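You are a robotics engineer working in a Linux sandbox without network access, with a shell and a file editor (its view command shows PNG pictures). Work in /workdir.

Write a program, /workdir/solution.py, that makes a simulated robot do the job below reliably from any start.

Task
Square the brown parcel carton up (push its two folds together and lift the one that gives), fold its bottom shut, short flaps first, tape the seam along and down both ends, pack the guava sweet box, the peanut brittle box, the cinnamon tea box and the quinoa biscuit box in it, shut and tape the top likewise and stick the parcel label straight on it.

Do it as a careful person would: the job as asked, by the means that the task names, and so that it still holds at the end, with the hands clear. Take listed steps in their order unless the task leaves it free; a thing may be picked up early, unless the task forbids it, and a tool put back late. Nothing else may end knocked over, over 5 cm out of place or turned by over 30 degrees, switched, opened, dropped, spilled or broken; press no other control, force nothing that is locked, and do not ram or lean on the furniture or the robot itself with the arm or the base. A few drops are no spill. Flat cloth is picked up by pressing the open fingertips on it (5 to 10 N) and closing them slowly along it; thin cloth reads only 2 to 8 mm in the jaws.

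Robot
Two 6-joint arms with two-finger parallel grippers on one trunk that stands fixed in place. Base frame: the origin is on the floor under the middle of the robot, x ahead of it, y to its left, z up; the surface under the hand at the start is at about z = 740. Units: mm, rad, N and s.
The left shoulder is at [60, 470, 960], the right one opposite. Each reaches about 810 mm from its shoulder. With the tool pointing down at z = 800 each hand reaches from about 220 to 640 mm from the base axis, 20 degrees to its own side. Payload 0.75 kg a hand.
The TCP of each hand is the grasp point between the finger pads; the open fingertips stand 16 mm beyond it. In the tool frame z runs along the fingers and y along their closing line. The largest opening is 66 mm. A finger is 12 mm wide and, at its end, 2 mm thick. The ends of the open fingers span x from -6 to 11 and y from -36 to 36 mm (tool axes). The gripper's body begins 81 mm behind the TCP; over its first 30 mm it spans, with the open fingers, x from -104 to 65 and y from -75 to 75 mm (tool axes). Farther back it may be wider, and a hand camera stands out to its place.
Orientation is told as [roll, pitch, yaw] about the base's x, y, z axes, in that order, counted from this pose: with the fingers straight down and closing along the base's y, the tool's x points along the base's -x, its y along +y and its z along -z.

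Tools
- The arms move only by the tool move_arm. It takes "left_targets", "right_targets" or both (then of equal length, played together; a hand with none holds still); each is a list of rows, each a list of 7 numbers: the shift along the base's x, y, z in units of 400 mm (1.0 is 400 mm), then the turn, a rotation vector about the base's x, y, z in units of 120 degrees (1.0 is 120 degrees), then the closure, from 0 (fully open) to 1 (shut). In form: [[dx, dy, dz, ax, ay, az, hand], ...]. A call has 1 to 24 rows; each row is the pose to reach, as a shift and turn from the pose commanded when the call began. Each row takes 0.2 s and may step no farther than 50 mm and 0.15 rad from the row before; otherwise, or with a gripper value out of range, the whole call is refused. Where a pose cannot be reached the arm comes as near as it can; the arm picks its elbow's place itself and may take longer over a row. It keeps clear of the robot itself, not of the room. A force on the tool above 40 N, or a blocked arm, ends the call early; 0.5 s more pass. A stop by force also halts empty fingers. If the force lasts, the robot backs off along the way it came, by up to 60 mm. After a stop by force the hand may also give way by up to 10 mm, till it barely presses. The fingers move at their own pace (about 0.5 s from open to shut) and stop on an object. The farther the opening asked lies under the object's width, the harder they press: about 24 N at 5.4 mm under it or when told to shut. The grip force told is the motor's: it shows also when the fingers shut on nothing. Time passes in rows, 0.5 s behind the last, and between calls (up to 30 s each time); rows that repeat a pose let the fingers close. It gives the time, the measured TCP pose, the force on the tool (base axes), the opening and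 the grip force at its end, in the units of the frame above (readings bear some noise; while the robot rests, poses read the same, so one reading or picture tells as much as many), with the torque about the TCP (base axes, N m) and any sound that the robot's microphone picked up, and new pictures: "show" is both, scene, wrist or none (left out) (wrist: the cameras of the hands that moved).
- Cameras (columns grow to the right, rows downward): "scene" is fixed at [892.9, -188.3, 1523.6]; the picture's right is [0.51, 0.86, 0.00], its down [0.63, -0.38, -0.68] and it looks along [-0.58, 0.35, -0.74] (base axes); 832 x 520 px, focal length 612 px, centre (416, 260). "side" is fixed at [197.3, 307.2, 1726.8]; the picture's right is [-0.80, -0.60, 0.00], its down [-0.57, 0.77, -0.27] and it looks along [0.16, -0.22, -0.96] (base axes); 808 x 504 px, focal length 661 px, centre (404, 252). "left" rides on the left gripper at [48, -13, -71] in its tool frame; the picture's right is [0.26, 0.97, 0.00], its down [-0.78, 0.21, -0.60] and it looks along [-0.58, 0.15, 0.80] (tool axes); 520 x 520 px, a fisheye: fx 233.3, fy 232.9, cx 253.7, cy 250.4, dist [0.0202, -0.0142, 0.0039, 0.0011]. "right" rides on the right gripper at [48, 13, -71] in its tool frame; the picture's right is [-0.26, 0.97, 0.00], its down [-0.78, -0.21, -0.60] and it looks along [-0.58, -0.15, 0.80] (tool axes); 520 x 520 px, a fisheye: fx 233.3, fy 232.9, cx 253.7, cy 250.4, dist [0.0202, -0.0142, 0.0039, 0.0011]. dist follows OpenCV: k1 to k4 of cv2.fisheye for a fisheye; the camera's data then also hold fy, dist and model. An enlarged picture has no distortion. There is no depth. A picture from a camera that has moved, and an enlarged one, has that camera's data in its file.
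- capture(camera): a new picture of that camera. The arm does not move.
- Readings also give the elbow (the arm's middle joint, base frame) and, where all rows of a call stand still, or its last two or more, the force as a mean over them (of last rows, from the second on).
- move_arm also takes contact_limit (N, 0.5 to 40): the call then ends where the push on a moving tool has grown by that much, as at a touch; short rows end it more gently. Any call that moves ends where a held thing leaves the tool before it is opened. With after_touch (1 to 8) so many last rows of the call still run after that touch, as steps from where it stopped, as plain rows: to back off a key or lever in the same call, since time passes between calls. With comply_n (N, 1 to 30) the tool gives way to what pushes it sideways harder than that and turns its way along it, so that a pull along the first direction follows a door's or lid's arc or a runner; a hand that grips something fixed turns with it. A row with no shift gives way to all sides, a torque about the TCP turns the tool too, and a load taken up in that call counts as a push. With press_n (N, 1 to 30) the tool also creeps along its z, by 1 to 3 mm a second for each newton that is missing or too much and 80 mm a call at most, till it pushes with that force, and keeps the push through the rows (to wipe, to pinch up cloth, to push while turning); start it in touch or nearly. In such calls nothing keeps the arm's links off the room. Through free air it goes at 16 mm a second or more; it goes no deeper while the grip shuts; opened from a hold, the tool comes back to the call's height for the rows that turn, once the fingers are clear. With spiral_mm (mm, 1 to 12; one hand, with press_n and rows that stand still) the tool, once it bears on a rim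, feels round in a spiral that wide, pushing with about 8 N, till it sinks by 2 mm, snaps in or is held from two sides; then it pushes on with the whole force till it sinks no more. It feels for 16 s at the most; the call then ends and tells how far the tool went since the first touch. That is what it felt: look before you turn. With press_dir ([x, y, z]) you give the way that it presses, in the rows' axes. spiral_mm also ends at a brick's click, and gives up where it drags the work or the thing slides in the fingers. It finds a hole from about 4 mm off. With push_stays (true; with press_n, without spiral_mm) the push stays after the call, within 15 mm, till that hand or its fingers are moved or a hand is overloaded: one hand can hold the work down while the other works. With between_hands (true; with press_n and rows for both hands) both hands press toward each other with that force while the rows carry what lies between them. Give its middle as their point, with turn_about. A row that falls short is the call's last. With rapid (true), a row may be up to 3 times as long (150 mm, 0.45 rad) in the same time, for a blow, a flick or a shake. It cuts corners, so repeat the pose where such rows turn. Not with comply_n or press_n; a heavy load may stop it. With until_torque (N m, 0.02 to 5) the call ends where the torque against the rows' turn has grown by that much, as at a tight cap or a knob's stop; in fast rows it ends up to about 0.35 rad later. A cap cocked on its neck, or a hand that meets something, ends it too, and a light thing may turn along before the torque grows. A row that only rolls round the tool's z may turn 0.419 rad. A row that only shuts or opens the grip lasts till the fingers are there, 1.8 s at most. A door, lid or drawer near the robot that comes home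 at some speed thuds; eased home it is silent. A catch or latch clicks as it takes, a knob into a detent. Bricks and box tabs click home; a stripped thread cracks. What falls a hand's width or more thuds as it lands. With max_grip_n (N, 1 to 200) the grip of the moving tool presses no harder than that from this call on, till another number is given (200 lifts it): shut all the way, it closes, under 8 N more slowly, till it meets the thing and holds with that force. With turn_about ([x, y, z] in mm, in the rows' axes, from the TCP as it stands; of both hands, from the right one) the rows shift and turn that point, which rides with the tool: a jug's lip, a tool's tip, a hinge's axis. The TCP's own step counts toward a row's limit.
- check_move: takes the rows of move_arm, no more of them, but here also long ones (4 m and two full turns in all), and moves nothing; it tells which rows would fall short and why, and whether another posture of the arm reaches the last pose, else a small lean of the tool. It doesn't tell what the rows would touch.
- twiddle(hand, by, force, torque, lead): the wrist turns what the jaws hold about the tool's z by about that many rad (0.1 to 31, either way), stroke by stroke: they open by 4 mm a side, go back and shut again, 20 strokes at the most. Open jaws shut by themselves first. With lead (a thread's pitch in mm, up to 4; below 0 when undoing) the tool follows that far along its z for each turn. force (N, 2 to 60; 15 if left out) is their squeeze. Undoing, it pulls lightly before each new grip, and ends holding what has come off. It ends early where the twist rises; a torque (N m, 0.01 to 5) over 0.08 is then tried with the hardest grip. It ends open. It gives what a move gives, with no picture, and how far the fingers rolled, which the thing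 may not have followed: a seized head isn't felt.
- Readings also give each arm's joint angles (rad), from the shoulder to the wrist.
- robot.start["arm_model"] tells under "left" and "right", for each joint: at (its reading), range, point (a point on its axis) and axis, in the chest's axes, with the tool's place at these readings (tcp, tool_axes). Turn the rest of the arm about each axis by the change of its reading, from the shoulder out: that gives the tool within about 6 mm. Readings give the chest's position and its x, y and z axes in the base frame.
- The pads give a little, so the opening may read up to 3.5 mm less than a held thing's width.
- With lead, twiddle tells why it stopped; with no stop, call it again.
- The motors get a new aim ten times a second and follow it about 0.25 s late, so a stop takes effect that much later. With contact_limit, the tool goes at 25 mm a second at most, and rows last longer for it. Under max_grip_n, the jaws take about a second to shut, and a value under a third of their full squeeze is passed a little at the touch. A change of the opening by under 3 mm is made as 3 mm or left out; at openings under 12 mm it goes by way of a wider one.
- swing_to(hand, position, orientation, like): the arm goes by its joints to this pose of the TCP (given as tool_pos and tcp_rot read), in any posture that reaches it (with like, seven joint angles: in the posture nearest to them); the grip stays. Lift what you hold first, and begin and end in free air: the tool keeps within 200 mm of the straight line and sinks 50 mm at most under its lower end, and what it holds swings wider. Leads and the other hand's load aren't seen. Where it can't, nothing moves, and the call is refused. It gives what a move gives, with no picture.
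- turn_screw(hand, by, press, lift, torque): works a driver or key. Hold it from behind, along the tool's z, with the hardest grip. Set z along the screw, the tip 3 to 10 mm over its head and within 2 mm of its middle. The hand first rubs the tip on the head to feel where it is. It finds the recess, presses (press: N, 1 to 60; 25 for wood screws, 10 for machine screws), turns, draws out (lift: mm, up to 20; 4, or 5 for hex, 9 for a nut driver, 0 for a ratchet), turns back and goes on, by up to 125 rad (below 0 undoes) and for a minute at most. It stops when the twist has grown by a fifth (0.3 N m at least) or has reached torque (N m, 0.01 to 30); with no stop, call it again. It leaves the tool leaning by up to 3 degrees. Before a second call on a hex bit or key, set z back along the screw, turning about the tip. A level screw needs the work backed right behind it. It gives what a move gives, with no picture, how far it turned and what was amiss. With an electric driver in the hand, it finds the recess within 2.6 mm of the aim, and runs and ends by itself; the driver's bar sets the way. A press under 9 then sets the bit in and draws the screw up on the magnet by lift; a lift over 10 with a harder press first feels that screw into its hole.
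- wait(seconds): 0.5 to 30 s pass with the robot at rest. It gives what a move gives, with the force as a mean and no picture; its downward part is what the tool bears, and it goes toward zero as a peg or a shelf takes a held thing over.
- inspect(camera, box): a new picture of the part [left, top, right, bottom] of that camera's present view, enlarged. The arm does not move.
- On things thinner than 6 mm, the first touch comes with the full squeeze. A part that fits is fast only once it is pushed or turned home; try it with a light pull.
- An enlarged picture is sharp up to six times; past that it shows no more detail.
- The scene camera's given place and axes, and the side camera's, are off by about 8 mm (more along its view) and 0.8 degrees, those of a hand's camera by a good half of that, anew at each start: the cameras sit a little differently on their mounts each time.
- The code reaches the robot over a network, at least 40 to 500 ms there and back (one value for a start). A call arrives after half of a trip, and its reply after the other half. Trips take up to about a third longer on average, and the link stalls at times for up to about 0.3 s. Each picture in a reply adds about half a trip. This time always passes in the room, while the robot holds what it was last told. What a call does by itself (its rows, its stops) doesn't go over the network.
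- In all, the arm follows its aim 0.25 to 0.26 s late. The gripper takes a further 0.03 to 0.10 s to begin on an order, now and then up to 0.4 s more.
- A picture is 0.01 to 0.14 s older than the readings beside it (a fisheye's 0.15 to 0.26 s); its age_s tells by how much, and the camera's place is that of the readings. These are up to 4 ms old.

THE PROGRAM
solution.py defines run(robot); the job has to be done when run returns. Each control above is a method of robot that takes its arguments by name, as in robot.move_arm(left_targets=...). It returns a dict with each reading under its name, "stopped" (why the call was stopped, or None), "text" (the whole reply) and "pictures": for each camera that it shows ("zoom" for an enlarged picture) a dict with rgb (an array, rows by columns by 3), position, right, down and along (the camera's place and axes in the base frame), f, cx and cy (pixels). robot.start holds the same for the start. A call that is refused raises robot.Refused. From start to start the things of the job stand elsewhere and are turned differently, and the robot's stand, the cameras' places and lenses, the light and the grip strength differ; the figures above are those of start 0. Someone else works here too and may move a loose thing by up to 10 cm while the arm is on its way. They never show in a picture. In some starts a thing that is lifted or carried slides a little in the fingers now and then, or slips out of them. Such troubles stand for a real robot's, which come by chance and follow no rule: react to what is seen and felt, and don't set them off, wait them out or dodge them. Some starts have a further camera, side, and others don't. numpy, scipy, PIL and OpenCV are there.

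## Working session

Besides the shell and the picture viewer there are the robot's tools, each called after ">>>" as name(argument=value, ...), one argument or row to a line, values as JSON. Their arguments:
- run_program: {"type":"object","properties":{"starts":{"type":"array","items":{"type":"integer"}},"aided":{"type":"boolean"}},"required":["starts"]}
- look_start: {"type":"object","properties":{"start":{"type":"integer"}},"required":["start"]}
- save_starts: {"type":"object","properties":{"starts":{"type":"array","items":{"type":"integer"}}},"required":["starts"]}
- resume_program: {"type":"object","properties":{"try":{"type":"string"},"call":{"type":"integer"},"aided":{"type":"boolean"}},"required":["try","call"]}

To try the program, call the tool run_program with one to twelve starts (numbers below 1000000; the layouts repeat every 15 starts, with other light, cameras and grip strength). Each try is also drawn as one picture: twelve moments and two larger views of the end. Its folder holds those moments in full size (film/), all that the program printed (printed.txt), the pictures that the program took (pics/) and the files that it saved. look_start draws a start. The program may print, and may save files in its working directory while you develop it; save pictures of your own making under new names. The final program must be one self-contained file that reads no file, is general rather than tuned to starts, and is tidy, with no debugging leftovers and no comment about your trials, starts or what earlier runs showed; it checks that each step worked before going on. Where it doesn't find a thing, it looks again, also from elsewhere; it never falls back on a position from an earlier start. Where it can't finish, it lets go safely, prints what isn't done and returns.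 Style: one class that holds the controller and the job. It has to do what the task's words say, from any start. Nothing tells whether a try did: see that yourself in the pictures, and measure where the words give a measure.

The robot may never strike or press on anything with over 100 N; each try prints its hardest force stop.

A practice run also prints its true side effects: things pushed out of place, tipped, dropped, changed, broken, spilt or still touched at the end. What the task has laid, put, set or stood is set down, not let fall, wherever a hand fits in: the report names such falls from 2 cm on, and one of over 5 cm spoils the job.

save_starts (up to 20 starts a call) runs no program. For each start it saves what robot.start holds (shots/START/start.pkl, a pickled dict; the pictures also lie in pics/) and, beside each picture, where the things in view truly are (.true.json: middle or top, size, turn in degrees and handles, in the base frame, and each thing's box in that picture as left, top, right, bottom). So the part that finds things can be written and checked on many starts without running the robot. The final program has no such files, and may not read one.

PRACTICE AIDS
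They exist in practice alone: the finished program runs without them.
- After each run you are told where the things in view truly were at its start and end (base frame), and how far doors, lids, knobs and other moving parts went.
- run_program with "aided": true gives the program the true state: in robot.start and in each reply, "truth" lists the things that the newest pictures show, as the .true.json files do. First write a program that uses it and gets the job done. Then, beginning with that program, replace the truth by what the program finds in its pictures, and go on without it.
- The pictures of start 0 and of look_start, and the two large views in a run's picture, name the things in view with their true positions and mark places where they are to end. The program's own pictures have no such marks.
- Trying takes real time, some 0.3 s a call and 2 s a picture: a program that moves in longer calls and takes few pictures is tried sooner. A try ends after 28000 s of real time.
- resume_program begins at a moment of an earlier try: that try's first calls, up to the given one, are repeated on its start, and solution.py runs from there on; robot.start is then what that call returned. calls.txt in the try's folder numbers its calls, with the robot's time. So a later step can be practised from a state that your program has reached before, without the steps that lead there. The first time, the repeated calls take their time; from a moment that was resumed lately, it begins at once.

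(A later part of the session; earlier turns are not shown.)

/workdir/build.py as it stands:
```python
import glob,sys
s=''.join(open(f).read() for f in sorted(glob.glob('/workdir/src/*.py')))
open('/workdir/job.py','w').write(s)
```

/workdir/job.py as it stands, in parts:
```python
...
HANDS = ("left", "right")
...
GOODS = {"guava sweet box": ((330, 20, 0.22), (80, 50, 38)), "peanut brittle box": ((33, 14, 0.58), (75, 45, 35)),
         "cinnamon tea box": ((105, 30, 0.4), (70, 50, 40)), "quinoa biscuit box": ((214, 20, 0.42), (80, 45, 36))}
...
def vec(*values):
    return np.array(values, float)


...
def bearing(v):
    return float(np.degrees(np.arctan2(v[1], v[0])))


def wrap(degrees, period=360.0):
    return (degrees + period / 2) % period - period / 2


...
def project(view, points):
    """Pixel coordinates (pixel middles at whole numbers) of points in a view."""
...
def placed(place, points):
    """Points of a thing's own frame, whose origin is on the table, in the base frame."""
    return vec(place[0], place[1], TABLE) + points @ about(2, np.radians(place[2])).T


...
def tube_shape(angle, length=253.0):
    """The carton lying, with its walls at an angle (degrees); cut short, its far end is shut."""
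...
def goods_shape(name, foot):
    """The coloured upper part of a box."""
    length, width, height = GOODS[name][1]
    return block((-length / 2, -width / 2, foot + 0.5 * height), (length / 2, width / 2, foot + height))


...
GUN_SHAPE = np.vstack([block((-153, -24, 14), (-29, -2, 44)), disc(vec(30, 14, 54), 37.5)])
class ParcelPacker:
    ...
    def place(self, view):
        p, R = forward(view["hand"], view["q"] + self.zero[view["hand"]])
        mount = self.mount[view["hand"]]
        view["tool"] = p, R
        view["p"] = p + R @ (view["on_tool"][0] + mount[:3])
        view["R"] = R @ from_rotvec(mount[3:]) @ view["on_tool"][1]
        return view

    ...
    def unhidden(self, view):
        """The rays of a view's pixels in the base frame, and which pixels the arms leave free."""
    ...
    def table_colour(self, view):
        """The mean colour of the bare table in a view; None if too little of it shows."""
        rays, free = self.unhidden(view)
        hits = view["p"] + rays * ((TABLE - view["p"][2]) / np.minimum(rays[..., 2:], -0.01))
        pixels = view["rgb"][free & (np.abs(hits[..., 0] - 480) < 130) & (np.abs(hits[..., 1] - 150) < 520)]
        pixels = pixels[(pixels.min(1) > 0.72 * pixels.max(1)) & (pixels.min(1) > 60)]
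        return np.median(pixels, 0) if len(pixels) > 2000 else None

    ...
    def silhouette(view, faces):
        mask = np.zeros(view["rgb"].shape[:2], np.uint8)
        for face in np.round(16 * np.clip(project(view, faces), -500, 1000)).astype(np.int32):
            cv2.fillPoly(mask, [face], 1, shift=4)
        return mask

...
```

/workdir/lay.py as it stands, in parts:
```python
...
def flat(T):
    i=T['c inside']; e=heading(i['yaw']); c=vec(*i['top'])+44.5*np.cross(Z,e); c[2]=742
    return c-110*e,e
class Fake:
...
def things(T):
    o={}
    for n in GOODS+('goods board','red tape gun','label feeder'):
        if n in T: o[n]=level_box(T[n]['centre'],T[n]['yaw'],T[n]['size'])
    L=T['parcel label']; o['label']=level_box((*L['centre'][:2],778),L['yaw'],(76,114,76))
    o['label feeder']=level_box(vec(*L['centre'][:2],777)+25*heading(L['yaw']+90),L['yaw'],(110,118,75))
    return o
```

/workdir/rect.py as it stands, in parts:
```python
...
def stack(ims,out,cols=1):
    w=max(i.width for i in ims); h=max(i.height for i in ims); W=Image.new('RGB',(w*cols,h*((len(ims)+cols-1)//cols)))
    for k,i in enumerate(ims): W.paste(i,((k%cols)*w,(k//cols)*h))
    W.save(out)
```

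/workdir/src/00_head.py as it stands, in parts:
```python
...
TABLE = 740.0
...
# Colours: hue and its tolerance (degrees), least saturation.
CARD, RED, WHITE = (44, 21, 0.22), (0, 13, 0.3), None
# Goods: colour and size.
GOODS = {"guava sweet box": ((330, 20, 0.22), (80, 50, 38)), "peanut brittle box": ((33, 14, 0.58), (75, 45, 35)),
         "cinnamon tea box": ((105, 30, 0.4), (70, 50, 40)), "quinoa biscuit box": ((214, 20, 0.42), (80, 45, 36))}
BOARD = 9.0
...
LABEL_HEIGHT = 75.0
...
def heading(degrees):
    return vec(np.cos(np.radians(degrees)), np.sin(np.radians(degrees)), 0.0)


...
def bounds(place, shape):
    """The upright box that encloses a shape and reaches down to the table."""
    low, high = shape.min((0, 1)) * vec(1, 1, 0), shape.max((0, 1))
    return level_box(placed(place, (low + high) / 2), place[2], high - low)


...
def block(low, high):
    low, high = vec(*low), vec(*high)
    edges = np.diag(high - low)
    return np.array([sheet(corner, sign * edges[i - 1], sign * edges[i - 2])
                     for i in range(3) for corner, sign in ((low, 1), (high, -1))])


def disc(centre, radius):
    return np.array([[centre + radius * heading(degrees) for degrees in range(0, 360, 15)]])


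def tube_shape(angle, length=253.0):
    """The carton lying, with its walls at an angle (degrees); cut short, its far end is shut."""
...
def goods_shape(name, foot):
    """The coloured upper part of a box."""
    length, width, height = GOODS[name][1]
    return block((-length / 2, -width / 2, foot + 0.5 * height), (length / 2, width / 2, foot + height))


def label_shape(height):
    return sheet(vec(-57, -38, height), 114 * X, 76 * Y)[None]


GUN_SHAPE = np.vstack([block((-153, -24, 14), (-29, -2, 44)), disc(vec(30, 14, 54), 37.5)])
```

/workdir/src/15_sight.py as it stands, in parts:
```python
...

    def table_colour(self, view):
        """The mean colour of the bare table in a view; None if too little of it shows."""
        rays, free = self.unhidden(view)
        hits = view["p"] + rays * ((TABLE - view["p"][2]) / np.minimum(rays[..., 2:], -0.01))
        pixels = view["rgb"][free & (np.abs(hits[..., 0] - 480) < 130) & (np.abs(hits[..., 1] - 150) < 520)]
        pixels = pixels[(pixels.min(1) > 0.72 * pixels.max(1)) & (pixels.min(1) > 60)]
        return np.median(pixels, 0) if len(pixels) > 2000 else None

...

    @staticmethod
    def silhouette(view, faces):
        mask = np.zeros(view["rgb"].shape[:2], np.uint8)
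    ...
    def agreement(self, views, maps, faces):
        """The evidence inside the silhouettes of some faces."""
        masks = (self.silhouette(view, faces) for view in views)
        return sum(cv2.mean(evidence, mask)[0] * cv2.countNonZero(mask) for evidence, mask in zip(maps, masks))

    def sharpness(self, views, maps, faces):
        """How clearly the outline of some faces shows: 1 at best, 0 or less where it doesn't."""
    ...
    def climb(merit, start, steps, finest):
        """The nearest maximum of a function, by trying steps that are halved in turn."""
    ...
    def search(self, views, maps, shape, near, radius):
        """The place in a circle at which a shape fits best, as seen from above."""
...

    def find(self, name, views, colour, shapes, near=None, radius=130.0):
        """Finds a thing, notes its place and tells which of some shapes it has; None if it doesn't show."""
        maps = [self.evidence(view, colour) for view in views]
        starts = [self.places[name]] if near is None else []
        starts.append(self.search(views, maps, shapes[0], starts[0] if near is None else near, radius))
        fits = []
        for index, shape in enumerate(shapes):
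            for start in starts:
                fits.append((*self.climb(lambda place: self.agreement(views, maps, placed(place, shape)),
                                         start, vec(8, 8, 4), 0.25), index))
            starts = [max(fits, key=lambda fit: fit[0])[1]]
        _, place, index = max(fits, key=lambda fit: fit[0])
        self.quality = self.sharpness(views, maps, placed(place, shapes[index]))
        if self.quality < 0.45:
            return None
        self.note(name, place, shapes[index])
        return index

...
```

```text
truly, at the start (base frame, mm): guava sweet box middle [415.0, -50.0, 768.0], turned -85.0 degrees; brown parcel carton inside top [499.0, 308.0, 818.0], turned -96.0 degrees; peanut brittle box middle [425.0, -162.0, 766.0], turned -85.0 degrees; cinnamon tea box middle [501.0, -43.0, 769.0], turned -85.0 degrees; quinoa biscuit box middle [510.0, -154.0, 767.0], turned -85.0 degrees; parcel label middle [624.0, -91.0, 815.0], turned -74.0 degrees; brown parcel carton front bottom flap middle [455.0, 313.0, 742.0], turned to 0.0 degrees (shut 90.0, open 0.0); brown parcel carton left bottom flap middle [462.0, 347.0, 748.0], turned to 0.0 degrees (shut 90.0, open 0.0); brown parcel carton back bottom flap middle [439.0, 163.0, 751.0], turned to 0.0 degrees (shut 90.0, open 0.0); brown parcel carton right bottom flap middle [440.0, 128.0, 744.0], turned to -0.0 degrees (shut 90.0, open 0.0); brown parcel carton left wall middle [547.0, 338.0, 748.0], turned to 2.0 degrees (shut 90.0, open 0.0); brown parcel carton back wall middle [528.0, 154.0, 751.0], turned to 178.0 degrees (shut 90.0, open 0.0); brown parcel carton right wall middle [524.0, 119.0, 744.0], turned to 2.0 degrees (shut 90.0, open 0.0); brown parcel carton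 left top flap middle [631.0, 330.0, 748.0], turned to 0.0 degrees (shut 90.0, open 0.0); brown parcel carton front top flap middle [631.0, 294.0, 742.0], turned to 0.0 degrees (shut 90.0, open 0.0); brown parcel carton back top flap middle [616.0, 145.0, 751.0], turned to 0.0 degrees (shut 90.0, open 0.0)
truly, at the end (base frame, mm): guava sweet box middle [415.0, -50.0, 768.0], turned -85.0 degrees; brown parcel carton inside top [499.0, 308.0, 818.0], turned -96.0 degrees; peanut brittle box middle [425.0, -162.0, 766.0], turned -85.0 degrees; cinnamon tea box middle [501.0, -43.0, 769.0], turned -85.0 degrees; quinoa biscuit box middle [510.0, -154.0, 767.0], turned -85.0 degrees; parcel label middle [624.0, -91.0, 815.0], turned -74.0 degrees; brown parcel carton back bottom flap middle [439.0, 163.0, 751.0], turned to 0.0 degrees (shut 90.0, open 0.0); brown parcel carton front bottom flap middle [455.0, 313.0, 742.0], turned to 0.0 degrees (shut 90.0, open 0.0); brown parcel carton left bottom flap middle [462.0, 347.0, 748.0], turned to 0.0 degrees (shut 90.0, open 0.0); goods board middle [463.0, -102.0, 744.0], turned -85.0 degrees; brown parcel carton back wall middle [528.0, 154.0, 751.0], turned to 178.0 degrees (shut 90.0, open 0.0); brown parcel carton left wall middle [547.0, 338.0, 748.0], turned to 2.0 degrees (shut 90.0, open 0.0); brown parcel carton right wall middle [524.0, 119.0, 744.0], turned to 2.0 degrees (shut 90.0, open 0.0); brown parcel carton back top flap middle [616.0, 145.0, 751.0], turned to 0.0 degrees (shut 90.0, open 0.0); brown parcel carton front top flap middle [631.0, 294.0, 742.0], turned to 0.0 degrees (shut 90.0, open 0.0); brown parcel carton left top flap middle [631.0, 330.0, 748.0], turned to 0.0 degrees (shut 90.0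, open 0.0)
truly, parts that move: brown parcel carton front bottom flap turns from 90 (shut) to 0 (open) degrees: 0 at the start, 0 to 0 on the way, 0 at the end; brown parcel carton left bottom flap turns from 90 (shut) to 0 (open) degrees: 0 at the start, 0 to 0 on the way, 0 at the end; brown parcel carton back bottom flap turns from 90 (shut) to 0 (open) degrees: 0 at the start, 0 to 0 on the way, 0 at the end; brown parcel carton right bottom flap turns from 90 (shut) to 0 (open) degrees: -0 at the start, -0 to -0 on the way, -0 at the end; brown parcel carton left wall turns from 90 (shut) to 0 (open) degrees: 2 at the start, 2 to 2 on the way, 2 at the end; brown parcel carton back wall turns from 90 (shut) to 0 (open) degrees: 178 at the start, 178 to 178 on the way, 178 at the end; brown parcel carton right wall turns from 90 (shut) to 0 (open) degrees: 2 at the start, 2 to 2 on the way, 2 at the end; brown parcel carton left top flap turns from 90 (shut) to 0 (open) degrees: 0 at the start, 0 to 0 on the way, 0 at the end
2306 [array([-1.1, -0.1,  0.2,  3.1,  1.3,  1.2]), array([ 0.8,  0.1,  0.1, -2. ,  0.6, -1.5])]
CK tour call 30

start 12: the program ran to its end; ended at 45 s after 30 calls; force stops 0; side effects: none; picture: runs/054_start12/film.png
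truly, at the start (base frame, mm): brown parcel carton middle [528.0, 316.0, 742.0], turned -97.0 degrees; guava sweet box middle [505.0, -161.0, 768.0], turned 104.0 degrees; brown parcel carton inside top [484.0, 322.0, 818.0], turned -97.0 degrees; peanut brittle box middle [478.0, -52.0, 766.0], turned 104.0 degrees; cinnamon tea box middle [421.0, -181.0, 769.0], turned 104.0 degrees; quinoa biscuit box middle [395.0, -72.0, 767.0], turned 104.0 degrees; parcel label middle [650.0, -76.0, 815.0], turned -75.0 degrees; goods board middle [450.0, -116.0, 744.0], turned 104.0 degrees; brown parcel carton back bottom flap middle [421.0, 179.0, 751.0], turned to 0.0 degrees (shut 90.0, open 0.0); brown parcel carton right bottom flap middle [421.0, 143.0, 744.0], turned to -0.0 degrees (shut 90.0, open 0.0); brown parcel carton front bottom flap middle [440.0, 327.0, 742.0], turned to 0.0 degrees (shut 90.0, open 0.0); brown parcel carton left bottom flap middle [448.0, 362.0, 748.0], turned to 0.0 degrees (shut 90.0, open 0.0); brown parcel carton back wall middle [509.0, 168.0, 751.0], turned to 178.0 degrees (shut 90.0, open 0.0); brown parcel carton left wall middle [533.0, 351.0, 748.0], turned to 2.0 degrees (shut 90.0, open 0.0); brown parcel carton back top flap middle [598.0, 156.0, 751.0], turned to 0.0 degrees (shut 90.0, open 0.0); brown parcel carton front top flap middle [616.0, 305.0, 742.0], turned to 0.0 degrees (shut 90.0, open 0.0)
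truly, at the end (base frame, mm): brown parcel carton middle [528.0, 316.0, 742.0], turned -97.0 degrees; guava sweet box middle [505.0, -161.0, 768.0], turned 104.0 degrees; brown parcel carton inside top [484.0, 322.0, 818.0], turned -97.0 degrees; peanut brittle box middle [478.0, -52.0, 766.0], turned 104.0 degrees; cinnamon tea box middle [421.0, -181.0, 769.0], turned 104.0 degrees; quinoa biscuit box middle [395.0, -72.0, 767.0], turned 104.0 degrees; parcel label middle [650.0, -76.0, 815.0], turned -75.0 degrees; brown parcel carton back bottom flap middle [421.0, 179.0, 751.0], turned to 0.0 degrees (shut 90.0, open 0.0); brown parcel carton front bottom flap middle [440.0, 327.0, 742.0], turned to 0.0 degrees (shut 90.0, open 0.0); brown parcel carton left bottom flap middle [448.0, 362.0, 748.0], turned to 0.0 degrees (shut 90.0, open 0.0); goods board middle [450.0, -116.0, 744.0], turned 104.0 degrees; brown parcel carton back wall middle [509.0, 168.0, 751.0], turned to 178.0 degrees (shut 90.0, open 0.0); brown parcel carton right wall middle [505.0, 133.0, 744.0], turned to 2.0 degrees (shut 90.0, open 0.0); brown parcel carton left wall middle [533.0, 351.0, 748.0], turned to 2.0 degrees (shut 90.0, open 0.0); brown parcel carton back top flap middle [598.0, 156.0, 751.0], turned to 0.0 degrees (shut 90.0, open 0.0); brown parcel carton front top flap middle [616.0, 305.0, 742.0], turned to 0.0 degrees (shut 90.0, open 0.0)
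truly, parts that move: brown parcel carton back bottom flap turns from 90 (shut) to 0 (open) degrees: 0 at the start, 0 to 0 on the way, 0 at the end; brown parcel carton right bottom flap turns from 90 (shut) to 0 (open) degrees: -0 at the start, -0 to -0 on the way, -0 at the end; brown parcel carton front bottom flap turns from 90 (shut) to 0 (open) degrees: 0 at the start, 0 to 0 on the way, 0 at the end; brown parcel carton left bottom flap turns from 90 (shut) to 0 (open) degrees: 0 at the start, 0 to 0 on the way, 0 at the end; brown parcel carton back wall turns from 90 (shut) to 0 (open) degrees: 178 at the start, 178 to 178 on the way, 178 at the end; brown parcel carton left wall turns from 90 (shut) to 0 (open) degrees: 2 at the start, 2 to 2 on the way, 2 at the end; brown parcel carton back top flap turns from 90 (shut) to 0 (open) degrees: 0 at the start, 0 to 0 on the way, 0 at the end; brown parcel carton front top flap turns from 90 (shut) to 0 (open) degrees: 0 at the start, 0 to 0 on the way, 0 at the end
1889 [array([ 0.5,  0. ,  0.5, -1.7, -0.8, -1. ]), array([-0.6,  0.2,  0.2,  1.5,  1.6, -4.4])]
CK tour call 30

start 13: the program ran to its end; ended at 44 s after 30 calls; force stops 0; side effects: none; picture: runs/054_start13/film.png
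truly, at the start (base frame, mm): guava sweet box middle [447.0, -311.0, 768.0], turned 88.0 degrees; brown parcel carton inside top [443.0, 248.0, 818.0], turned -115.0 degrees; peanut brittle box middle [451.0, -199.0, 766.0], turned 88.0 degrees; cinnamon tea box middle [361.0, -308.0, 769.0], turned 88.0 degrees; quinoa biscuit box middle [365.0, -196.0, 767.0], turned 88.0 degrees; parcel label middle [593.0, -101.0, 815.0], turned -84.0 degrees; brown parcel carton back bottom flap middle [339.0, 131.0, 751.0], turned to 0.0 degrees (shut 90.0, open 0.0); brown parcel carton right bottom flap middle [328.0, 97.0, 744.0], turned to -0.0 degrees (shut 90.0, open 0.0); goods board middle [406.0, -253.0, 744.0], turned 88.0 degrees; brown parcel carton back wall middle [420.0, 93.0, 751.0], turned to 178.0 degrees (shut 90.0, open 0.0); brown parcel carton right wall middle [405.0, 61.0, 744.0], turned to 2.0 degrees (shut 90.0, open 0.0); brown parcel carton front bottom flap middle [403.0, 266.0, 742.0], turned to 0.0 degrees (shut 90.0, open 0.0); brown parcel carton back top flap middle [500.0, 55.0, 751.0], turned to 0.0 degrees (shut 90.0, open 0.0); brown parcel carton left bottom flap middle [421.0, 297.0, 748.0], turned to 0.0 degrees (shut 90.0, open 0.0); brown parcel carton right top flap middle [482.0, 25.0, 744.0], turned to -0.0 degrees (shut 90.0, open 0.0); brown parcel carton left wall middle [498.0, 261.0, 748.0], turned to 2.0 degrees (shut 90.0, open 0.0)
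truly, at the end (base frame, mm): guava sweet box middle [447.0, -311.0, 768.0], turned 88.0 degrees; brown parcel carton inside top [443.0, 248.0, 818.0], turned -115.0 degrees; peanut brittle box middle [451.0, -199.0, 766.0], turned 88.0 degrees; cinnamon tea box middle [361.0, -308.0, 769.0], turned 88.0 degrees; quinoa biscuit box middle [365.0, -196.0, 767.0], turned 88.0 degrees; parcel label middle [593.0, -101.0, 815.0], turned -84.0 degrees; brown parcel carton front bottom flap middle [403.0, 266.0, 742.0], turned to 0.0 degrees (shut 90.0, open 0.0); brown parcel carton left bottom flap middle [421.0, 297.0, 748.0], turned to 0.0 degrees (shut 90.0, open 0.0); goods board middle [406.0, -253.0, 744.0], turned 88.0 degrees; brown parcel carton back bottom flap middle [339.0, 131.0, 751.0], turned to 0.0 degrees (shut 90.0, open 0.0); brown parcel carton right bottom flap middle [328.0, 97.0, 744.0], turned to -0.0 degrees (shut 90.0, open 0.0); brown parcel carton left wall middle [498.0, 261.0, 748.0], turned to 2.0 degrees (shut 90.0, open 0.0); brown parcel carton back wall middle [420.0, 93.0, 751.0], turned to 178.0 degrees (shut 90.0, open 0.0); brown parcel carton right wall middle [405.0, 61.0, 744.0], turned to 2.0 degrees (shut 90.0, open 0.0); brown parcel carton left top flap middle [575.0, 225.0, 748.0], turned to 0.0 degrees (shut 90.0, open 0.0); brown parcel carton front top flap middle [564.0, 191.0, 742.0], turned to 0.0 degrees (shut 90.0, open 0.0)
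truly, parts that move: brown parcel carton back bottom flap turns from 90 (shut) to 0 (open) degrees: 0 at the start, 0 to 0 on the way, 0 at the end; brown parcel carton right bottom flap turns from 90 (shut) to 0 (open) degrees: -0 at the start, -0 to -0 on the way, -0 at the end; brown parcel carton back wall turns from 90 (shut) to 0 (open) degrees: 178 at the start, 178 to 178 on the way, 178 at the end; brown parcel carton right wall turns from 90 (shut) to 0 (open) degrees: 2 at the start, 2 to 2 on the way, 2 at the end; brown parcel carton front bottom flap turns from 90 (shut) to 0 (open) degrees: 0 at the start, 0 to 0 on the way, 0 at the end; brown parcel carton back top flap turns from 90 (shut) to 0 (open) degrees: 0 at the start, 0 to 0 on the way, 0 at the end; brown parcel carton left bottom flap turns from 90 (shut) to 0 (open) degrees: 0 at the start, 0 to 0 on the way, 0 at the end; brown parcel carton right top flap turns from 90 (shut) to 0 (open) degrees: -0 at the start, -0 to -0 on the way, -0 at the end
1492 [array([-0.6,  0.3,  0.1,  3.6, -0.2, -0.1]), array([ 1.1,  0.7,  0. , -3.7, -3.2, -0.6])]
CK tour call 30

start 14: the program ran to its end; ended at 37 s after 30 calls; force stops 0; side effects: none; picture: runs/054_start14/film.png
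truly, at the start (base frame, mm): brown parcel carton middle [427.0, 264.0, 742.0], turned -88.0 degrees; guava sweet box middle [429.0, -196.0, 768.0], turned 95.0 degrees; brown parcel carton inside top [383.0, 262.0, 818.0], turned -88.0 degrees; peanut brittle box middle [419.0, -84.0, 766.0], turned 95.0 degrees; cinnamon tea box middle [343.0, -203.0, 769.0], turned 95.0 degrees; quinoa biscuit box middle [333.0, -92.0, 767.0], turned 95.0 degrees; parcel label middle [597.0, -66.0, 815.0], turned -67.0 degrees; goods board middle [381.0, -144.0, 744.0], turned 95.0 degrees; brown parcel carton left bottom flap middle [341.0, 295.0, 748.0], turned to 0.0 degrees (shut 90.0, open 0.0); brown parcel carton left wall middle [426.0, 299.0, 748.0], turned to 2.0 degrees (shut 90.0, open 0.0); brown parcel carton front bottom flap middle [339.0, 260.0, 742.0], turned to 0.0 degrees (shut 90.0, open 0.0); brown parcel carton back bottom flap middle [345.0, 110.0, 751.0], turned to 0.0 degrees (shut 90.0, open 0.0); brown parcel carton left top flap middle [511.0, 302.0, 748.0], turned to 0.0 degrees (shut 90.0, open 0.0); brown parcel carton back wall middle [433.0, 114.0, 751.0], turned to 178.0 degrees (shut 90.0, open 0.0); brown parcel carton front top flap middle [516.0, 267.0, 742.0], turned to 0.0 degrees (shut 90.0, open 0.0); brown parcel carton back top flap middle [522.0, 117.0, 751.0], turned to 0.0 degrees (shut 90.0, open 0.0)
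truly, at the end (base frame, mm): brown parcel carton middle [427.0, 264.0, 742.0], turned -88.0 degrees; guava sweet box middle [429.0, -196.0, 768.0], turned 95.0 degrees; brown parcel carton inside top [383.0, 262.0, 818.0], turned -88.0 degrees; peanut brittle box middle [419.0, -84.0, 766.0], turned 95.0 degrees; cinnamon tea box middle [343.0, -203.0, 769.0], turned 95.0 degrees; quinoa biscuit box middle [333.0, -92.0, 767.0], turned 95.0 degrees; parcel label middle [597.0, -66.0, 815.0], turned -67.0 degrees; brown parcel carton left bottom flap middle [341.0, 295.0, 748.0], turned to 0.0 degrees (shut 90.0, open 0.0); brown parcel carton front bottom flap middle [339.0, 260.0, 742.0], turned to 0.0 degrees (shut 90.0, open 0.0); goods board middle [381.0, -144.0, 744.0], turned 95.0 degrees; brown parcel carton left wall middle [426.0, 299.0, 748.0], turned to 2.0 degrees (shut 90.0, open 0.0); brown parcel carton back bottom flap middle [345.0, 110.0, 751.0], turned to 0.0 degrees (shut 90.0, open 0.0); brown parcel carton back wall middle [433.0, 114.0, 751.0], turned to 178.0 degrees (shut 90.0, open 0.0); brown parcel carton right bottom flap middle [350.0, 75.0, 744.0], turned to -0.0 degrees (shut 90.0, open 0.0); brown parcel carton left top flap middle [511.0, 302.0, 748.0], turned to 0.0 degrees (shut 90.0, open 0.0); brown parcel carton front top flap middle [516.0, 267.0, 742.0], turned to 0.0 degrees (shut 90.0, open 0.0)
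truly, parts that move: brown parcel carton left bottom flap turns from 90 (shut) to 0 (open) degrees: 0 at the start, 0 to 0 on the way, 0 at the end; brown parcel carton left wall turns from 90 (shut) to 0 (open) degrees: 2 at the start, 2 to 2 on the way, 2 at the end; brown parcel carton front bottom flap turns from 90 (shut) to 0 (open) degrees: 0 at the start, 0 to 0 on the way, 0 at the end; brown parcel carton back bottom flap turns from 90 (shut) to 0 (open) degrees: 0 at the start, 0 to 0 on the way, 0 at the end; brown parcel carton left top flap turns from 90 (shut) to 0 (open) degrees: 0 at the start, 0 to 0 on the way, 0 at the end; brown parcel carton back wall turns from 90 (shut) to 0 (open) degrees: 178 at the start, 178 to 178 on the way, 178 at the end; brown parcel carton front top flap turns from 90 (shut) to 0 (open) degrees: 0 at the start, 0 to 0 on the way, 0 at the end; brown parcel carton back top flap turns from 90 (shut) to 0 (open) degrees: 0 at the start, 0 to 0 on the way, 0 at the end
2421 [array([-0.4, -0.1,  0.3,  1.8, -1.1, -1.1]), array([-0.9,  0.1,  0.1,  2.5,  0. , -1.9])]
CK tour call 30
```

```bash
cd /workdir && cat > tours.py <<'E'
from job import *
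import pickle,time,lay,glob
np.set_printoptions(precision=1,suppress=True,linewidth=220)
def load(s):
    f=(glob.glob(f'/workdir/runs/054_start{s}/views.pkl')+glob.glob(f'/workdir/runs/011_start{s}/views.pkl'))[0]
    key,zero,mount,views,T=pickle.load(open(f,'rb'))
    d=ParcelPacker(lay.Fake(s)); d.zero,d.mount=zero,mount
    for i,v in enumerate(views):
        v.setdefault('arms',[(w['hand'],w['q'],0) for w in views[i//2*2:i//2*2+2]]); d.place(v)
    for h in HANDS:
        c=[d.table_colour(v) for v in views if v['hand']==h]; c=np.array([x for x in c if x is not None]); d.tint[h]=np.median(c/c.mean(1,keepdims=True),0)
    A,e=lay.flat(T); tr={'carton':(*(A+185*e)[:2],bearing(e)+90),'gun':(*T['red tape gun']['centre'][:2],T['red tape gun']['yaw']),'label':(*T['parcel label']['centre'][:2],T['parcel label']['yaw']+90)}
    for n in GOODS: tr[n]=(*T[n]['centre'][:2],T[n]['yaw'])
    return d,views,tr,T
E
cat > t10.py <<'E'
from tours import *
res={}
for s in range(15):
    d,views,tr,T=load(s)
    for n in list(GOODS)+['carton','gun']:
        sh={'carton':tube_shape(2),'gun':GUN_SHAPE[:6]}.get(n) if n not in GOODS else goods_shape(n,9)[5:]
        px=[]
        for v in views:
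            m=cv2.erode(d.silhouette(v,placed(tr[n],sh)),np.ones((7,7),np.uint8))&d.unhidden(v)[1]
            if m.sum()>300: px.append(cv2.cvtColor((v['rgb'][m>0]/d.tint[v['hand']]).astype(np.float32)[None],cv2.COLOR_RGB2HSV)[0])
        px=np.vstack(px); h0={'carton':44,'gun':0}.get(n) if n not in GOODS else GOODS[n][0][0]
        res.setdefault(n,[]).append(np.r_[np.percentile(h0+wrap(px[:,0]-h0),[15,50,85]),100*np.percentile(px[:,1],[15,30,50,85]),np.percentile(px[:,2],[10,50])])
    print(s,d.tint['left']*100,d.tint['right']*100,[int(np.median([c.mean() for c in map(d.table_colour,views[i::2]) if c is not None])) for i in(0,1)])
for n,r in res.items(): print(n,'min',np.min(r,0),'\n   med',np.median(r,0),'\n   max',np.max(r,0))
E
python3 t10.py; python3 - <<'E'
import sys; sys.path.insert(0,'/workdir')
from tours import *
from PIL import Image
ims=[]
for s in range(15):
    d,views,tr,T=load(s); P=vec(*T['goods board']['centre'])+20*Z
    row=[]
    for i in (3,13):
        v=views[i]; u=np.clip(project(v,P),130,390).astype(int); row.append(v['rgb'][u[1]-130:u[1]+130,u[0]-130:u[0]+130])
    ims.append(np.hstack(row))
Image.fromarray(np.vstack([np.hstack(ims[i:i+3]) for i in range(0,15,3)])).save('/workdir/v/m.png')
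E
```

```text
0 [100.8 101.7  97.3] [100.2 102.5  97.3] [158, 133]
1 [102.  101.3  97. ] [100.2 101.9  97.9] [192, 181]
2 [101.   98.3 100.7] [ 94.3  99.5 106.2] [174, 131]
3 [100.  100.2  99.5] [ 99.3 102.3  98.5] [156, 141]
4 [107.9 102.5  90.3] [ 93.7  99.5 106.7] [184, 139]
5 [101.   99.4  99.4] [ 99.1 100.  100.8] [132, 128]
6 [101.3 100.2  98.5] [ 97.2 101.1 101.7] [178, 168]
7 [ 99.4 100.7 100.2] [ 98.1 101.6 100.2] [142, 141]
8 [101.5 103.1  95.1] [104.4 103.5  92.3] [161, 165]
9 [ 97.7 101.1 101.1] [ 97.  101.2 101.8] [163, 136]
10 [ 99.8 101.1  98.8] [100.6 100.4  98.9] [174, 170]
11 [106.6 100.2  93.4] [104.3 100.6  95.1] [192, 145]
12 [100.4  99.8  99.8] [ 97.8 101.1 101.2] [176, 166]
13 [100.4 100.6  99.2] [ 94.7 101.5 103.8] [186, 169]
14 [ 99.3 102.7  98. ] [102.5 101.5  96. ] [165, 135]
guava sweet box min [263.3 295.  306.1   4.5  11.7  20.2  25.9 189.  232.3] 
   med [316.8 323.5 328.2  16.8  25.7  31.1  37.5 231.1 248.7] 
   max [331.7 334.1 350.1  26.   33.9  42.1  46.1 247.5 269.3]
peanut brittle box min [-109.4   28.9   30.8    1.9   22.3   37.8   69.   183.7  236.9] 
   med [ 30.5  36.   39.   24.3  45.5  64.4  78.3 228.4 249.4] 
   max [ 38.2  43.2  49.   40.7  66.5  79.7  86.2 243.7 269.3]
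cinnamon tea box min [ 94.3 101.3 102.    1.7  15.2  33.6  58.1 148.7 193. ] 
   med [101.9 104.2 107.   34.5  48.8  57.9  68.3 185.2 214.5] 
   max [104.6 106.6 178.2  41.6  58.3  67.7  73.3 230.  250.9]
quinoa biscuit box min [198.5 209.7 212.1  12.3  34.7  50.2  69.9 145.9 200.7] 
   med [212.3 213.7 215.4  24.3  46.3  68.8  78.9 199.5 233.4] 
   max [215.4 217.4 219.7  32.2  60.4  76.4  83.7 233.6 255.7]
carton min [ 30.3  33.   34.3   7.7   9.6  14.   22.4 166.3 196.4] 
   med [ 32.7  34.8  36.4  34.4  36.5  38.7  46.5 193.4 221.7] 
   max [ 37.   39.7  50.8  40.5  42.5  45.   51.8 218.7 244.1]
gun min [-40.6  -7.1  -2.    4.2  47.4  57.3  73.6  76.9 164. ] 
   med [  1.7   2.7   3.7  41.8  57.2  65.9  83.6 111.9 213.3] 
   max [  3.    4.4   5.3  58.   63.4  70.9  88.1 157.6 241.7]
```

View /workdir/v/m.png

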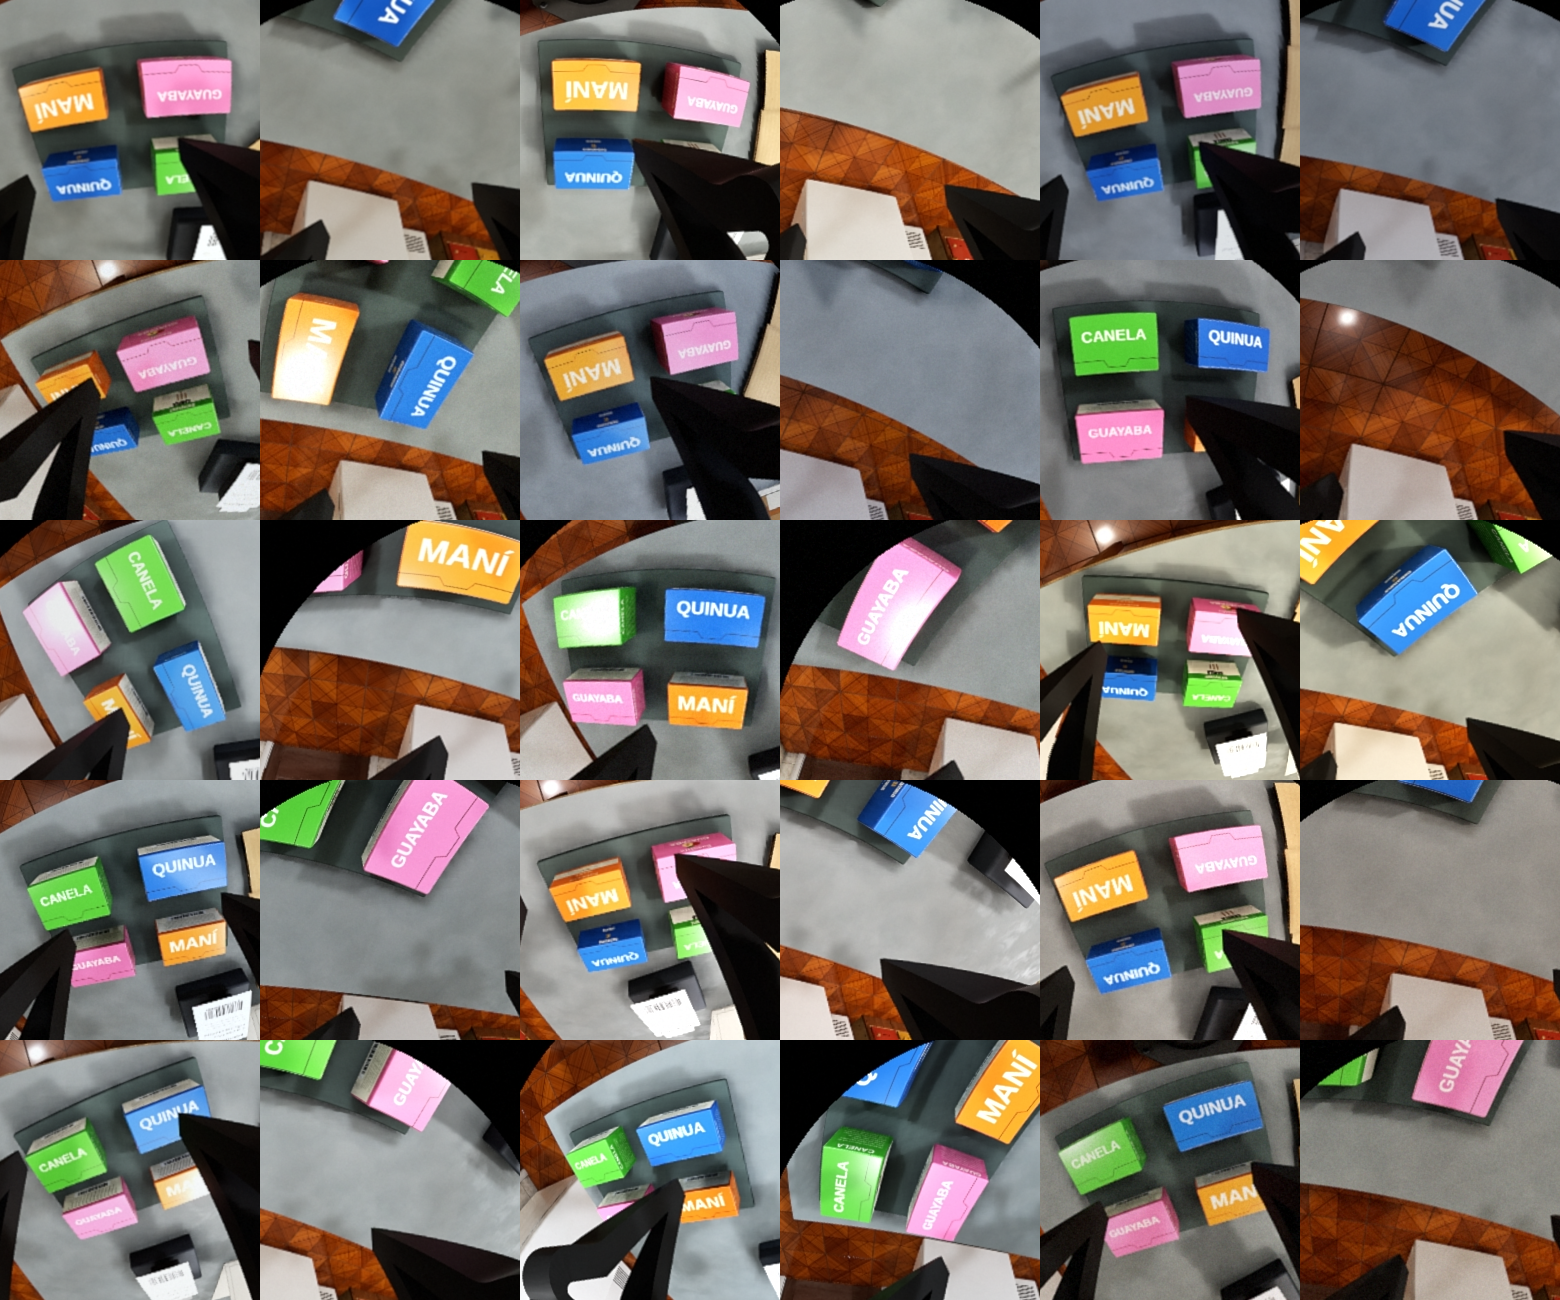

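```bash
cd /workdir && python3 - <<'E'
import sys; sys.path.insert(0,'/workdir')
from tours import *
from PIL import Image
c=[]
for s in range(15):
    d,views,tr,T=load(s)
    for i,v in enumerate(views):
        m=cv2.erode(d.silhouette(v,placed(tr['carton'],tube_shape(2))),np.ones((7,7),np.uint8))&d.unhidden(v)[1]
        if m.sum()>5000:
            hsv=cv2.cvtColor((v['rgb'][m>0]/d.tint[v['hand']]).astype(np.float32)[None],cv2.COLOR_RGB2HSV)[0]
            c.append((round(float(np.median(hsv[:,1])),2),s,i,v['rgb']))
c.sort(key=lambda t:t[0]); print([t[:3] for t in c[:24]],len(c))
ims=[t[3] for t in c[:24:3]]
Image.fromarray(np.vstack([np.hstack(ims[i:i+4]) for i in (0,4)])).resize((1560,780)).save('/workdir/v/m.png')
E
```

```text
[(0.07, 4, 4), (0.09, 4, 0), (0.1, 4, 14), (0.11, 4, 2), (0.11, 4, 16), (0.14, 4, 10), (0.15, 4, 6), (0.15, 4, 8), (0.16, 4, 12), (0.29, 11, 4), (0.29, 11, 10), (0.3, 11, 6), (0.31, 1, 0), (0.31, 1, 4), (0.31, 6, 5), (0.31, 12, 2), (0.32, 1, 3), (0.32, 1, 14), (0.32, 6, 4), (0.32, 6, 6), (0.32, 11, 2), (0.32, 11, 7), (0.32, 12, 4), (0.33, 1, 6)] 182
```

View /workdir/v/m.png

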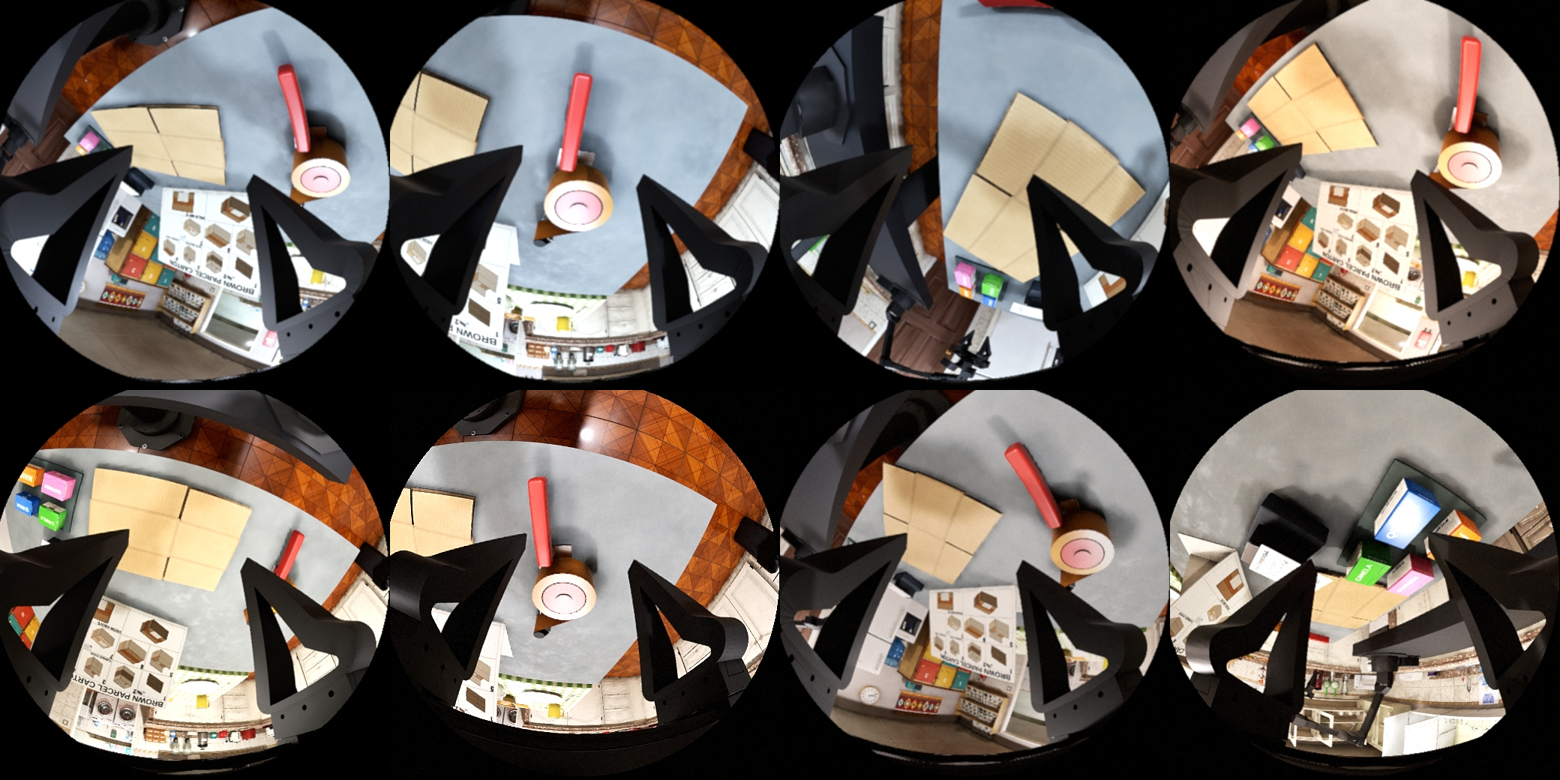

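```bash
cd /workdir && python3 - <<'E'
import re
p='src/15_sight.py'; s=open(p).read()
a=s.index('    def table_colour'); b=s.index('    @staticmethod\n    def silhouette')
s=s[:a]+'''    def balance(self, hand, views):
        """Takes a camera's colour cast from the grey table, the commonest colour on it."""
        spots = np.stack(np.meshgrid(np.arange(350, 600, 10.0), np.arange(-500, 800, 10.0), TABLE), -1).reshape(-1, 3)
        colours = []
        for view in views:
            columns, rows = np.clip(project(view, spots), 0, len(view["rgb"]) - 1).astype(int).T
            colours += [c / c.mean() for c in view["rgb"][rows, columns][self.unhidden(view)[1][rows, columns]]
                        if 60 < c.min() and c.max() < 235]
        colours = np.array(colours)
        for _ in range(4):
            distance = np.linalg.norm(colours - np.median(colours, 0), axis=1)
            colours = colours[distance <= np.percentile(distance, 70)]
        self.tint[hand] = colours.mean(0)

    def evidence(self, view, colour):
        """For each pixel, how far it speaks for (up to 1) or against (down to -1) a colour; glare says nothing."""
        rgb, free = cv2.GaussianBlur(view["rgb"].astype(np.float32), (0, 0), 0.7), self.unhidden(view)[1]
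        if colour is WHITE:
            return np.clip((rgb.min(2) - 225) / 10, -1, 1) * free
        cast = 1 + (self.tint[view["hand"]] - 1) * np.clip((255 - rgb) / 90, 0, 1)
        hue, saturation, value = cv2.split(cv2.cvtColor((rgb / cast).astype(np.float32), cv2.COLOR_RGB2HSV))
        match = np.minimum((colour[1] - np.abs(wrap(hue - colour[0]))) / 4, (saturation - colour[2]) / 0.1)
        return np.clip(match, np.clip((rgb.min(2) - 220) / 20, -1, 0), 1) * np.clip((value - 20) / 25, 0, 1) * free

    def learn(self, view, faces):
        """The same, from the colours that a view has just inside and just outside the outline of some faces."""
        mask, free = self.silhouette(view, faces), self.unhidden(view)[1]
        depth = cv2.distanceTransform(mask, cv2.DIST_L2, 3) - cv2.distanceTransform(1 - mask, cv2.DIST_L2, 3)
        bins = (np.sqrt(view["rgb"] / 256) * 32).astype(int) @ (1024, 32, 1)
        inside, outside = (ndimage.gaussian_filter(np.bincount(bins[zone & free], minlength=32 ** 3)
                                                   .reshape(32, 32, 32) / (np.sum(zone & free) + 50), 0.7).ravel()
                           for zone in ((depth > 2) & (depth < 40), (depth < -2) & (depth > -18)))
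        return ((inside - outside) / (inside + outside + 1e-4))[bins].astype(np.float32) * free

'''+s[b:]
a=s.index('    def find(')
s=s[:a]+'''    def fit(self, views, maps, shapes, starts):
        """Which of some shapes agrees best with the evidence, and where."""
        fits = []
        for index, shape in enumerate(shapes):
            for start in starts:
                fits.append((*self.climb(lambda place: self.agreement(views, maps, placed(place, shape)),
                                         start, vec(4, 4, 2), 0.25), index))
            starts = [max(fits, key=lambda fit: fit[0])[1]]
        return max(fits, key=lambda fit: fit[0])[1:]

    def find(self, name, views, colour, shapes, near=None, radius=130.0):
        """Finds a thing, notes its place and tells which of some shapes it has; None if it doesn't show."""
        maps = [self.evidence(view, colour) for view in views]
        starts = [self.places[name]] if near is None else []
        starts.append(self.search(views, maps, shapes[0], starts[0] if near is None else near, radius))
        place, index = self.fit(views, maps, shapes, starts)
        faces = placed(place, shapes[index])
        self.share = self.agreement(views, maps, faces) / (self.agreement(views, map(np.abs, maps), faces) + 200)
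        maps = [self.learn(view, faces) for view in views]
        place, index = self.fit(views, maps, shapes, [place])
        self.quality = self.sharpness(views, maps, placed(place, shapes[index]))
        if self.quality < 0.3 or self.share < 0.1:
            return None
        self.note(name, place, shapes[index])
        return index

    def note(self, name, place, shape):
        self.places[name], self.shapes[name] = vec(*place), shape
        self.things[name] = bounds(place, BULK.get(name, shape))
'''
open(p,'w').write(s)
p='src/00_head.py'; s=open(p).read()
s=s.replace('''GUN_SHAPE = np.vstack([block((-153, -24, 14), (-29, -2, 44)), disc(vec(30, 14, 54), 37.5)])
''','''GUN_HANDLE = block((-153, -24, 14), (-29, -2, 44))
BULK = {"gun": block((-153, -58, 0), (148, 68, 56)), "label": block((-57, -55, 0), (84, 55, LABEL_HEIGHT))}
''')
s=s.replace('''def disc(centre, radius):
    return np.array([[centre + radius * heading(degrees) for degrees in range(0, 360, 15)]])


''','')
s=s.replace('''    """The coloured upper part of a box."""
    length, width, height = GOODS[name][1]
    return block((-length / 2, -width / 2, foot + 0.5 * height), (length / 2, width / 2, foot + height))''','''    length, width, height = GOODS[name][1]
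    return block((-length / 2, -width / 2, foot), (length / 2, width / 2, foot + height))''')
s=s.replace('(330, 20, 0.22)','(324, 20, 0.17)').replace('(33, 14, 0.58)','(34, 14, 0.52)').replace('(105, 30, 0.4)','(105, 30, 0.3)').replace('(214, 20, 0.42)','(214, 20, 0.3)').replace('(44, 21, 0.22)','(38, 17, 0.2)')
open(p,'w').write(s)
s=open('tours.py').read()
a=s.index('    for h in HANDS:'); b=s.index('    A,e=')
s=s[:a]+"    for h in HANDS: d.balance(h,[v for v in views if v['hand']==h])\n"+s[b:]
open('tours.py','w').write(s)
E
python3 build.py; cat > t7.py <<'E'
from tours import *
import sys
from multiprocessing import Pool
def one(s):
    cv2.setNumThreads(1)
    d,views,tr,T=load(s); o=f"{s:2d} "; t=time.time(); E=[]
    todo=[('carton',CARD,[tube_shape(2)]),('gun',RED,[GUN_HANDLE]),('label',WHITE,[label_shape(75)])]+[(n,GOODS[n][0],[goods_shape(n,9),goods_shape(n,0)]) for n in GOODS]
    for n,c,sh in todo:
        i=d.find(n,views,c,sh,(450,150),600); err=d.places.get(n,np.nan)-vec(*tr[n]); err[2]=wrap(err[2],180); E.append(err)
        o+='|%s %3.0f %3.0f %3.0f q%.0f s%.0f '%(i,*err,d.quality*100,d.share*100)
    return o+' %.0fs'%(time.time()-t),E
r=Pool(2).map(one,range(15))
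for o,E in r: print(o)
E=np.array([e for o,e in r]); print('mean',np.nanmean(E,0).ravel()); print('std',np.nanstd(E,0).ravel())
E
OMP_NUM_THREADS=1 python3 t7.py
```

```text
 0 |0  -4   5   0 q83 s98 |0  -2   2   2 q84 s95 |0  -2   3  -0 q82 s42 |0  -2   2   0 q87 s68 |0  -1   0   0 q89 s37 |0  -2   2   0 q85 s71 |0  -2   1   0 q91 s80  11s
 1 |0  -3  -3   0 q80 s97 |0   5  -6   0 q86 s88 |0  -6  -3  -1 q78 s70 |0  -3   2   0 q81 s31 |0 236 725  77 q58 s50 |0  -4  -3  -0 q84 s61 |0  -6  -2   0 q87 s77  11s
 2 |0   1  -4   0 q83 s98 |0   7  -7   0 q83 s92 |0  -2  -5  -1 q81 s11 |0  -1  -1   0 q88 s66 |None nan nan nan q33 s-9 |0  -1  -4  -0 q84 s63 |0  -2  -3   0 q88 s75  12s
 3 |0  12   0  -0 q76 s99 |0  15  -0   1 q87 s94 |0  12   1   0 q76 s56 |0   6  -1   0 q88 s64 |0   6  -2   0 q86 s34 |0   9  -2  -1 q81 s61 |0   7  -2  -0 q87 s82  11s
 4 |0  -1  -3  -0 q78 s97 |0   5 -10  -2 q88 s93 |0  -2  -2  -1 q75 s37 |0  -4   1  -1 q88 s52 |0 232 734  47 q57 s38 |0  -3   0  -1 q82 s64 |0  -4  -0  -0 q88 s73  10s
 5 |None nan nan nan q34 s-75 |0   1   1   4 q80 s40 |None nan nan nan q58 s5 |0  -6   4   1 q83 s55 |None nan nan nan q74 s6 |0  -6   3   0 q86 s57 |0  -6   5   1 q84 s89  12s
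 6 |0   5   4   0 q84 s99 |0   9  -0  -0 q82 s90 |0   3   0   0 q83 s54 |0   3  -2   0 q84 s48 |None nan nan nan q29 s-5 |0   2  -2   0 q91 s62 |0   2  -2   0 q89 s69  11s
 7 |0  10   1   0 q84 s98 |0  14  -4   0 q84 s93 |0   6   0   0 q84 s46 |0   6   0   1 q87 s77 |None nan nan nan q37 s-11 |0   6   0   0 q87 s57 |0   6   0   0 q89 s87  11s
 8 |0   2  -1  -0 q81 s99 |0   4   1   4 q82 s91 |0   4   2   0 q81 s72 |0   1   0   0 q90 s44 |None nan nan nan q37 s5 |0   2   0   1 q84 s49 |0   2   0   0 q93 s83  11s
 9 |None nan nan nan q27 s-37 |0   2  -3  -1 q83 s25 |0   4   6   2 q86 s51 |0   6   6   0 q80 s58 |0 154 590  45 q63 s13 |0   6   4  -0 q87 s69 |0   6   3   0 q88 s80  11s
10 |0  -4  -1   0 q83 s98 |0  -2  -3   0 q89 s92 |0  -4  -0   1 q81 s79 |0  -4  -0  -0 q89 s43 |0  -4  -0   0 q91 s29 |0  -4   0  -1 q88 s48 |0  -3  -0   0 q91 s83  11s
11 |0   0  -1   0 q81 s98 |0   7 -11  -2 q84 s91 |0   2   2  -1 q67 s52 |0  -2   1   1 q86 s34 |None nan nan nan q63 s4 |0  -1   1   1 q85 s73 |0  -2   2  -0 q85 s77  11s
12 |0  -1   1  -0 q82 s98 |0   4 -10  -4 q78 s84 |0  -7   0   1 q83 s76 |0  -7   2  -0 q74 s23 |0 154 642  68 q68 s37 |0  -6   1  -1 q83 s65 |0  -6   1  -1 q83 s70  11s
13 |0   1  -4   0 q68 s94 |0   7 -15  -3 q71 s68 |0   4  -4   1 q69 s70 |1  11  -3   3 q74 s23 |None nan nan nan q62 s6 |0   9  -2   1 q82 s72 |0   8  -2   1 q83 s75  10s
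14 |0   2  -2   0 q82 s99 |0   9 -12  -3 q82 s90 |0  -1  -0   1 q85 s21 |0   0   1  -0 q82 s66 |None nan nan nan q33 s3 |0   0   1  -0 q88 s62 |0   2   1   0 q90 s80  11s
mean [  1.5  -0.7   0.1   5.8  -5.2  -0.3   0.7  -0.1   0.2   0.3   0.8   0.3 110.9 384.1  34.    0.5  -0.   -0.1   0.1   0.    0.1]
std [  4.6   2.7   0.3   4.8   5.2   2.1   5.1   2.8   1.    5.    2.2   0.8 100.6 336.4  31.    4.8   2.2   0.7   4.7   2.1   0.5]
```

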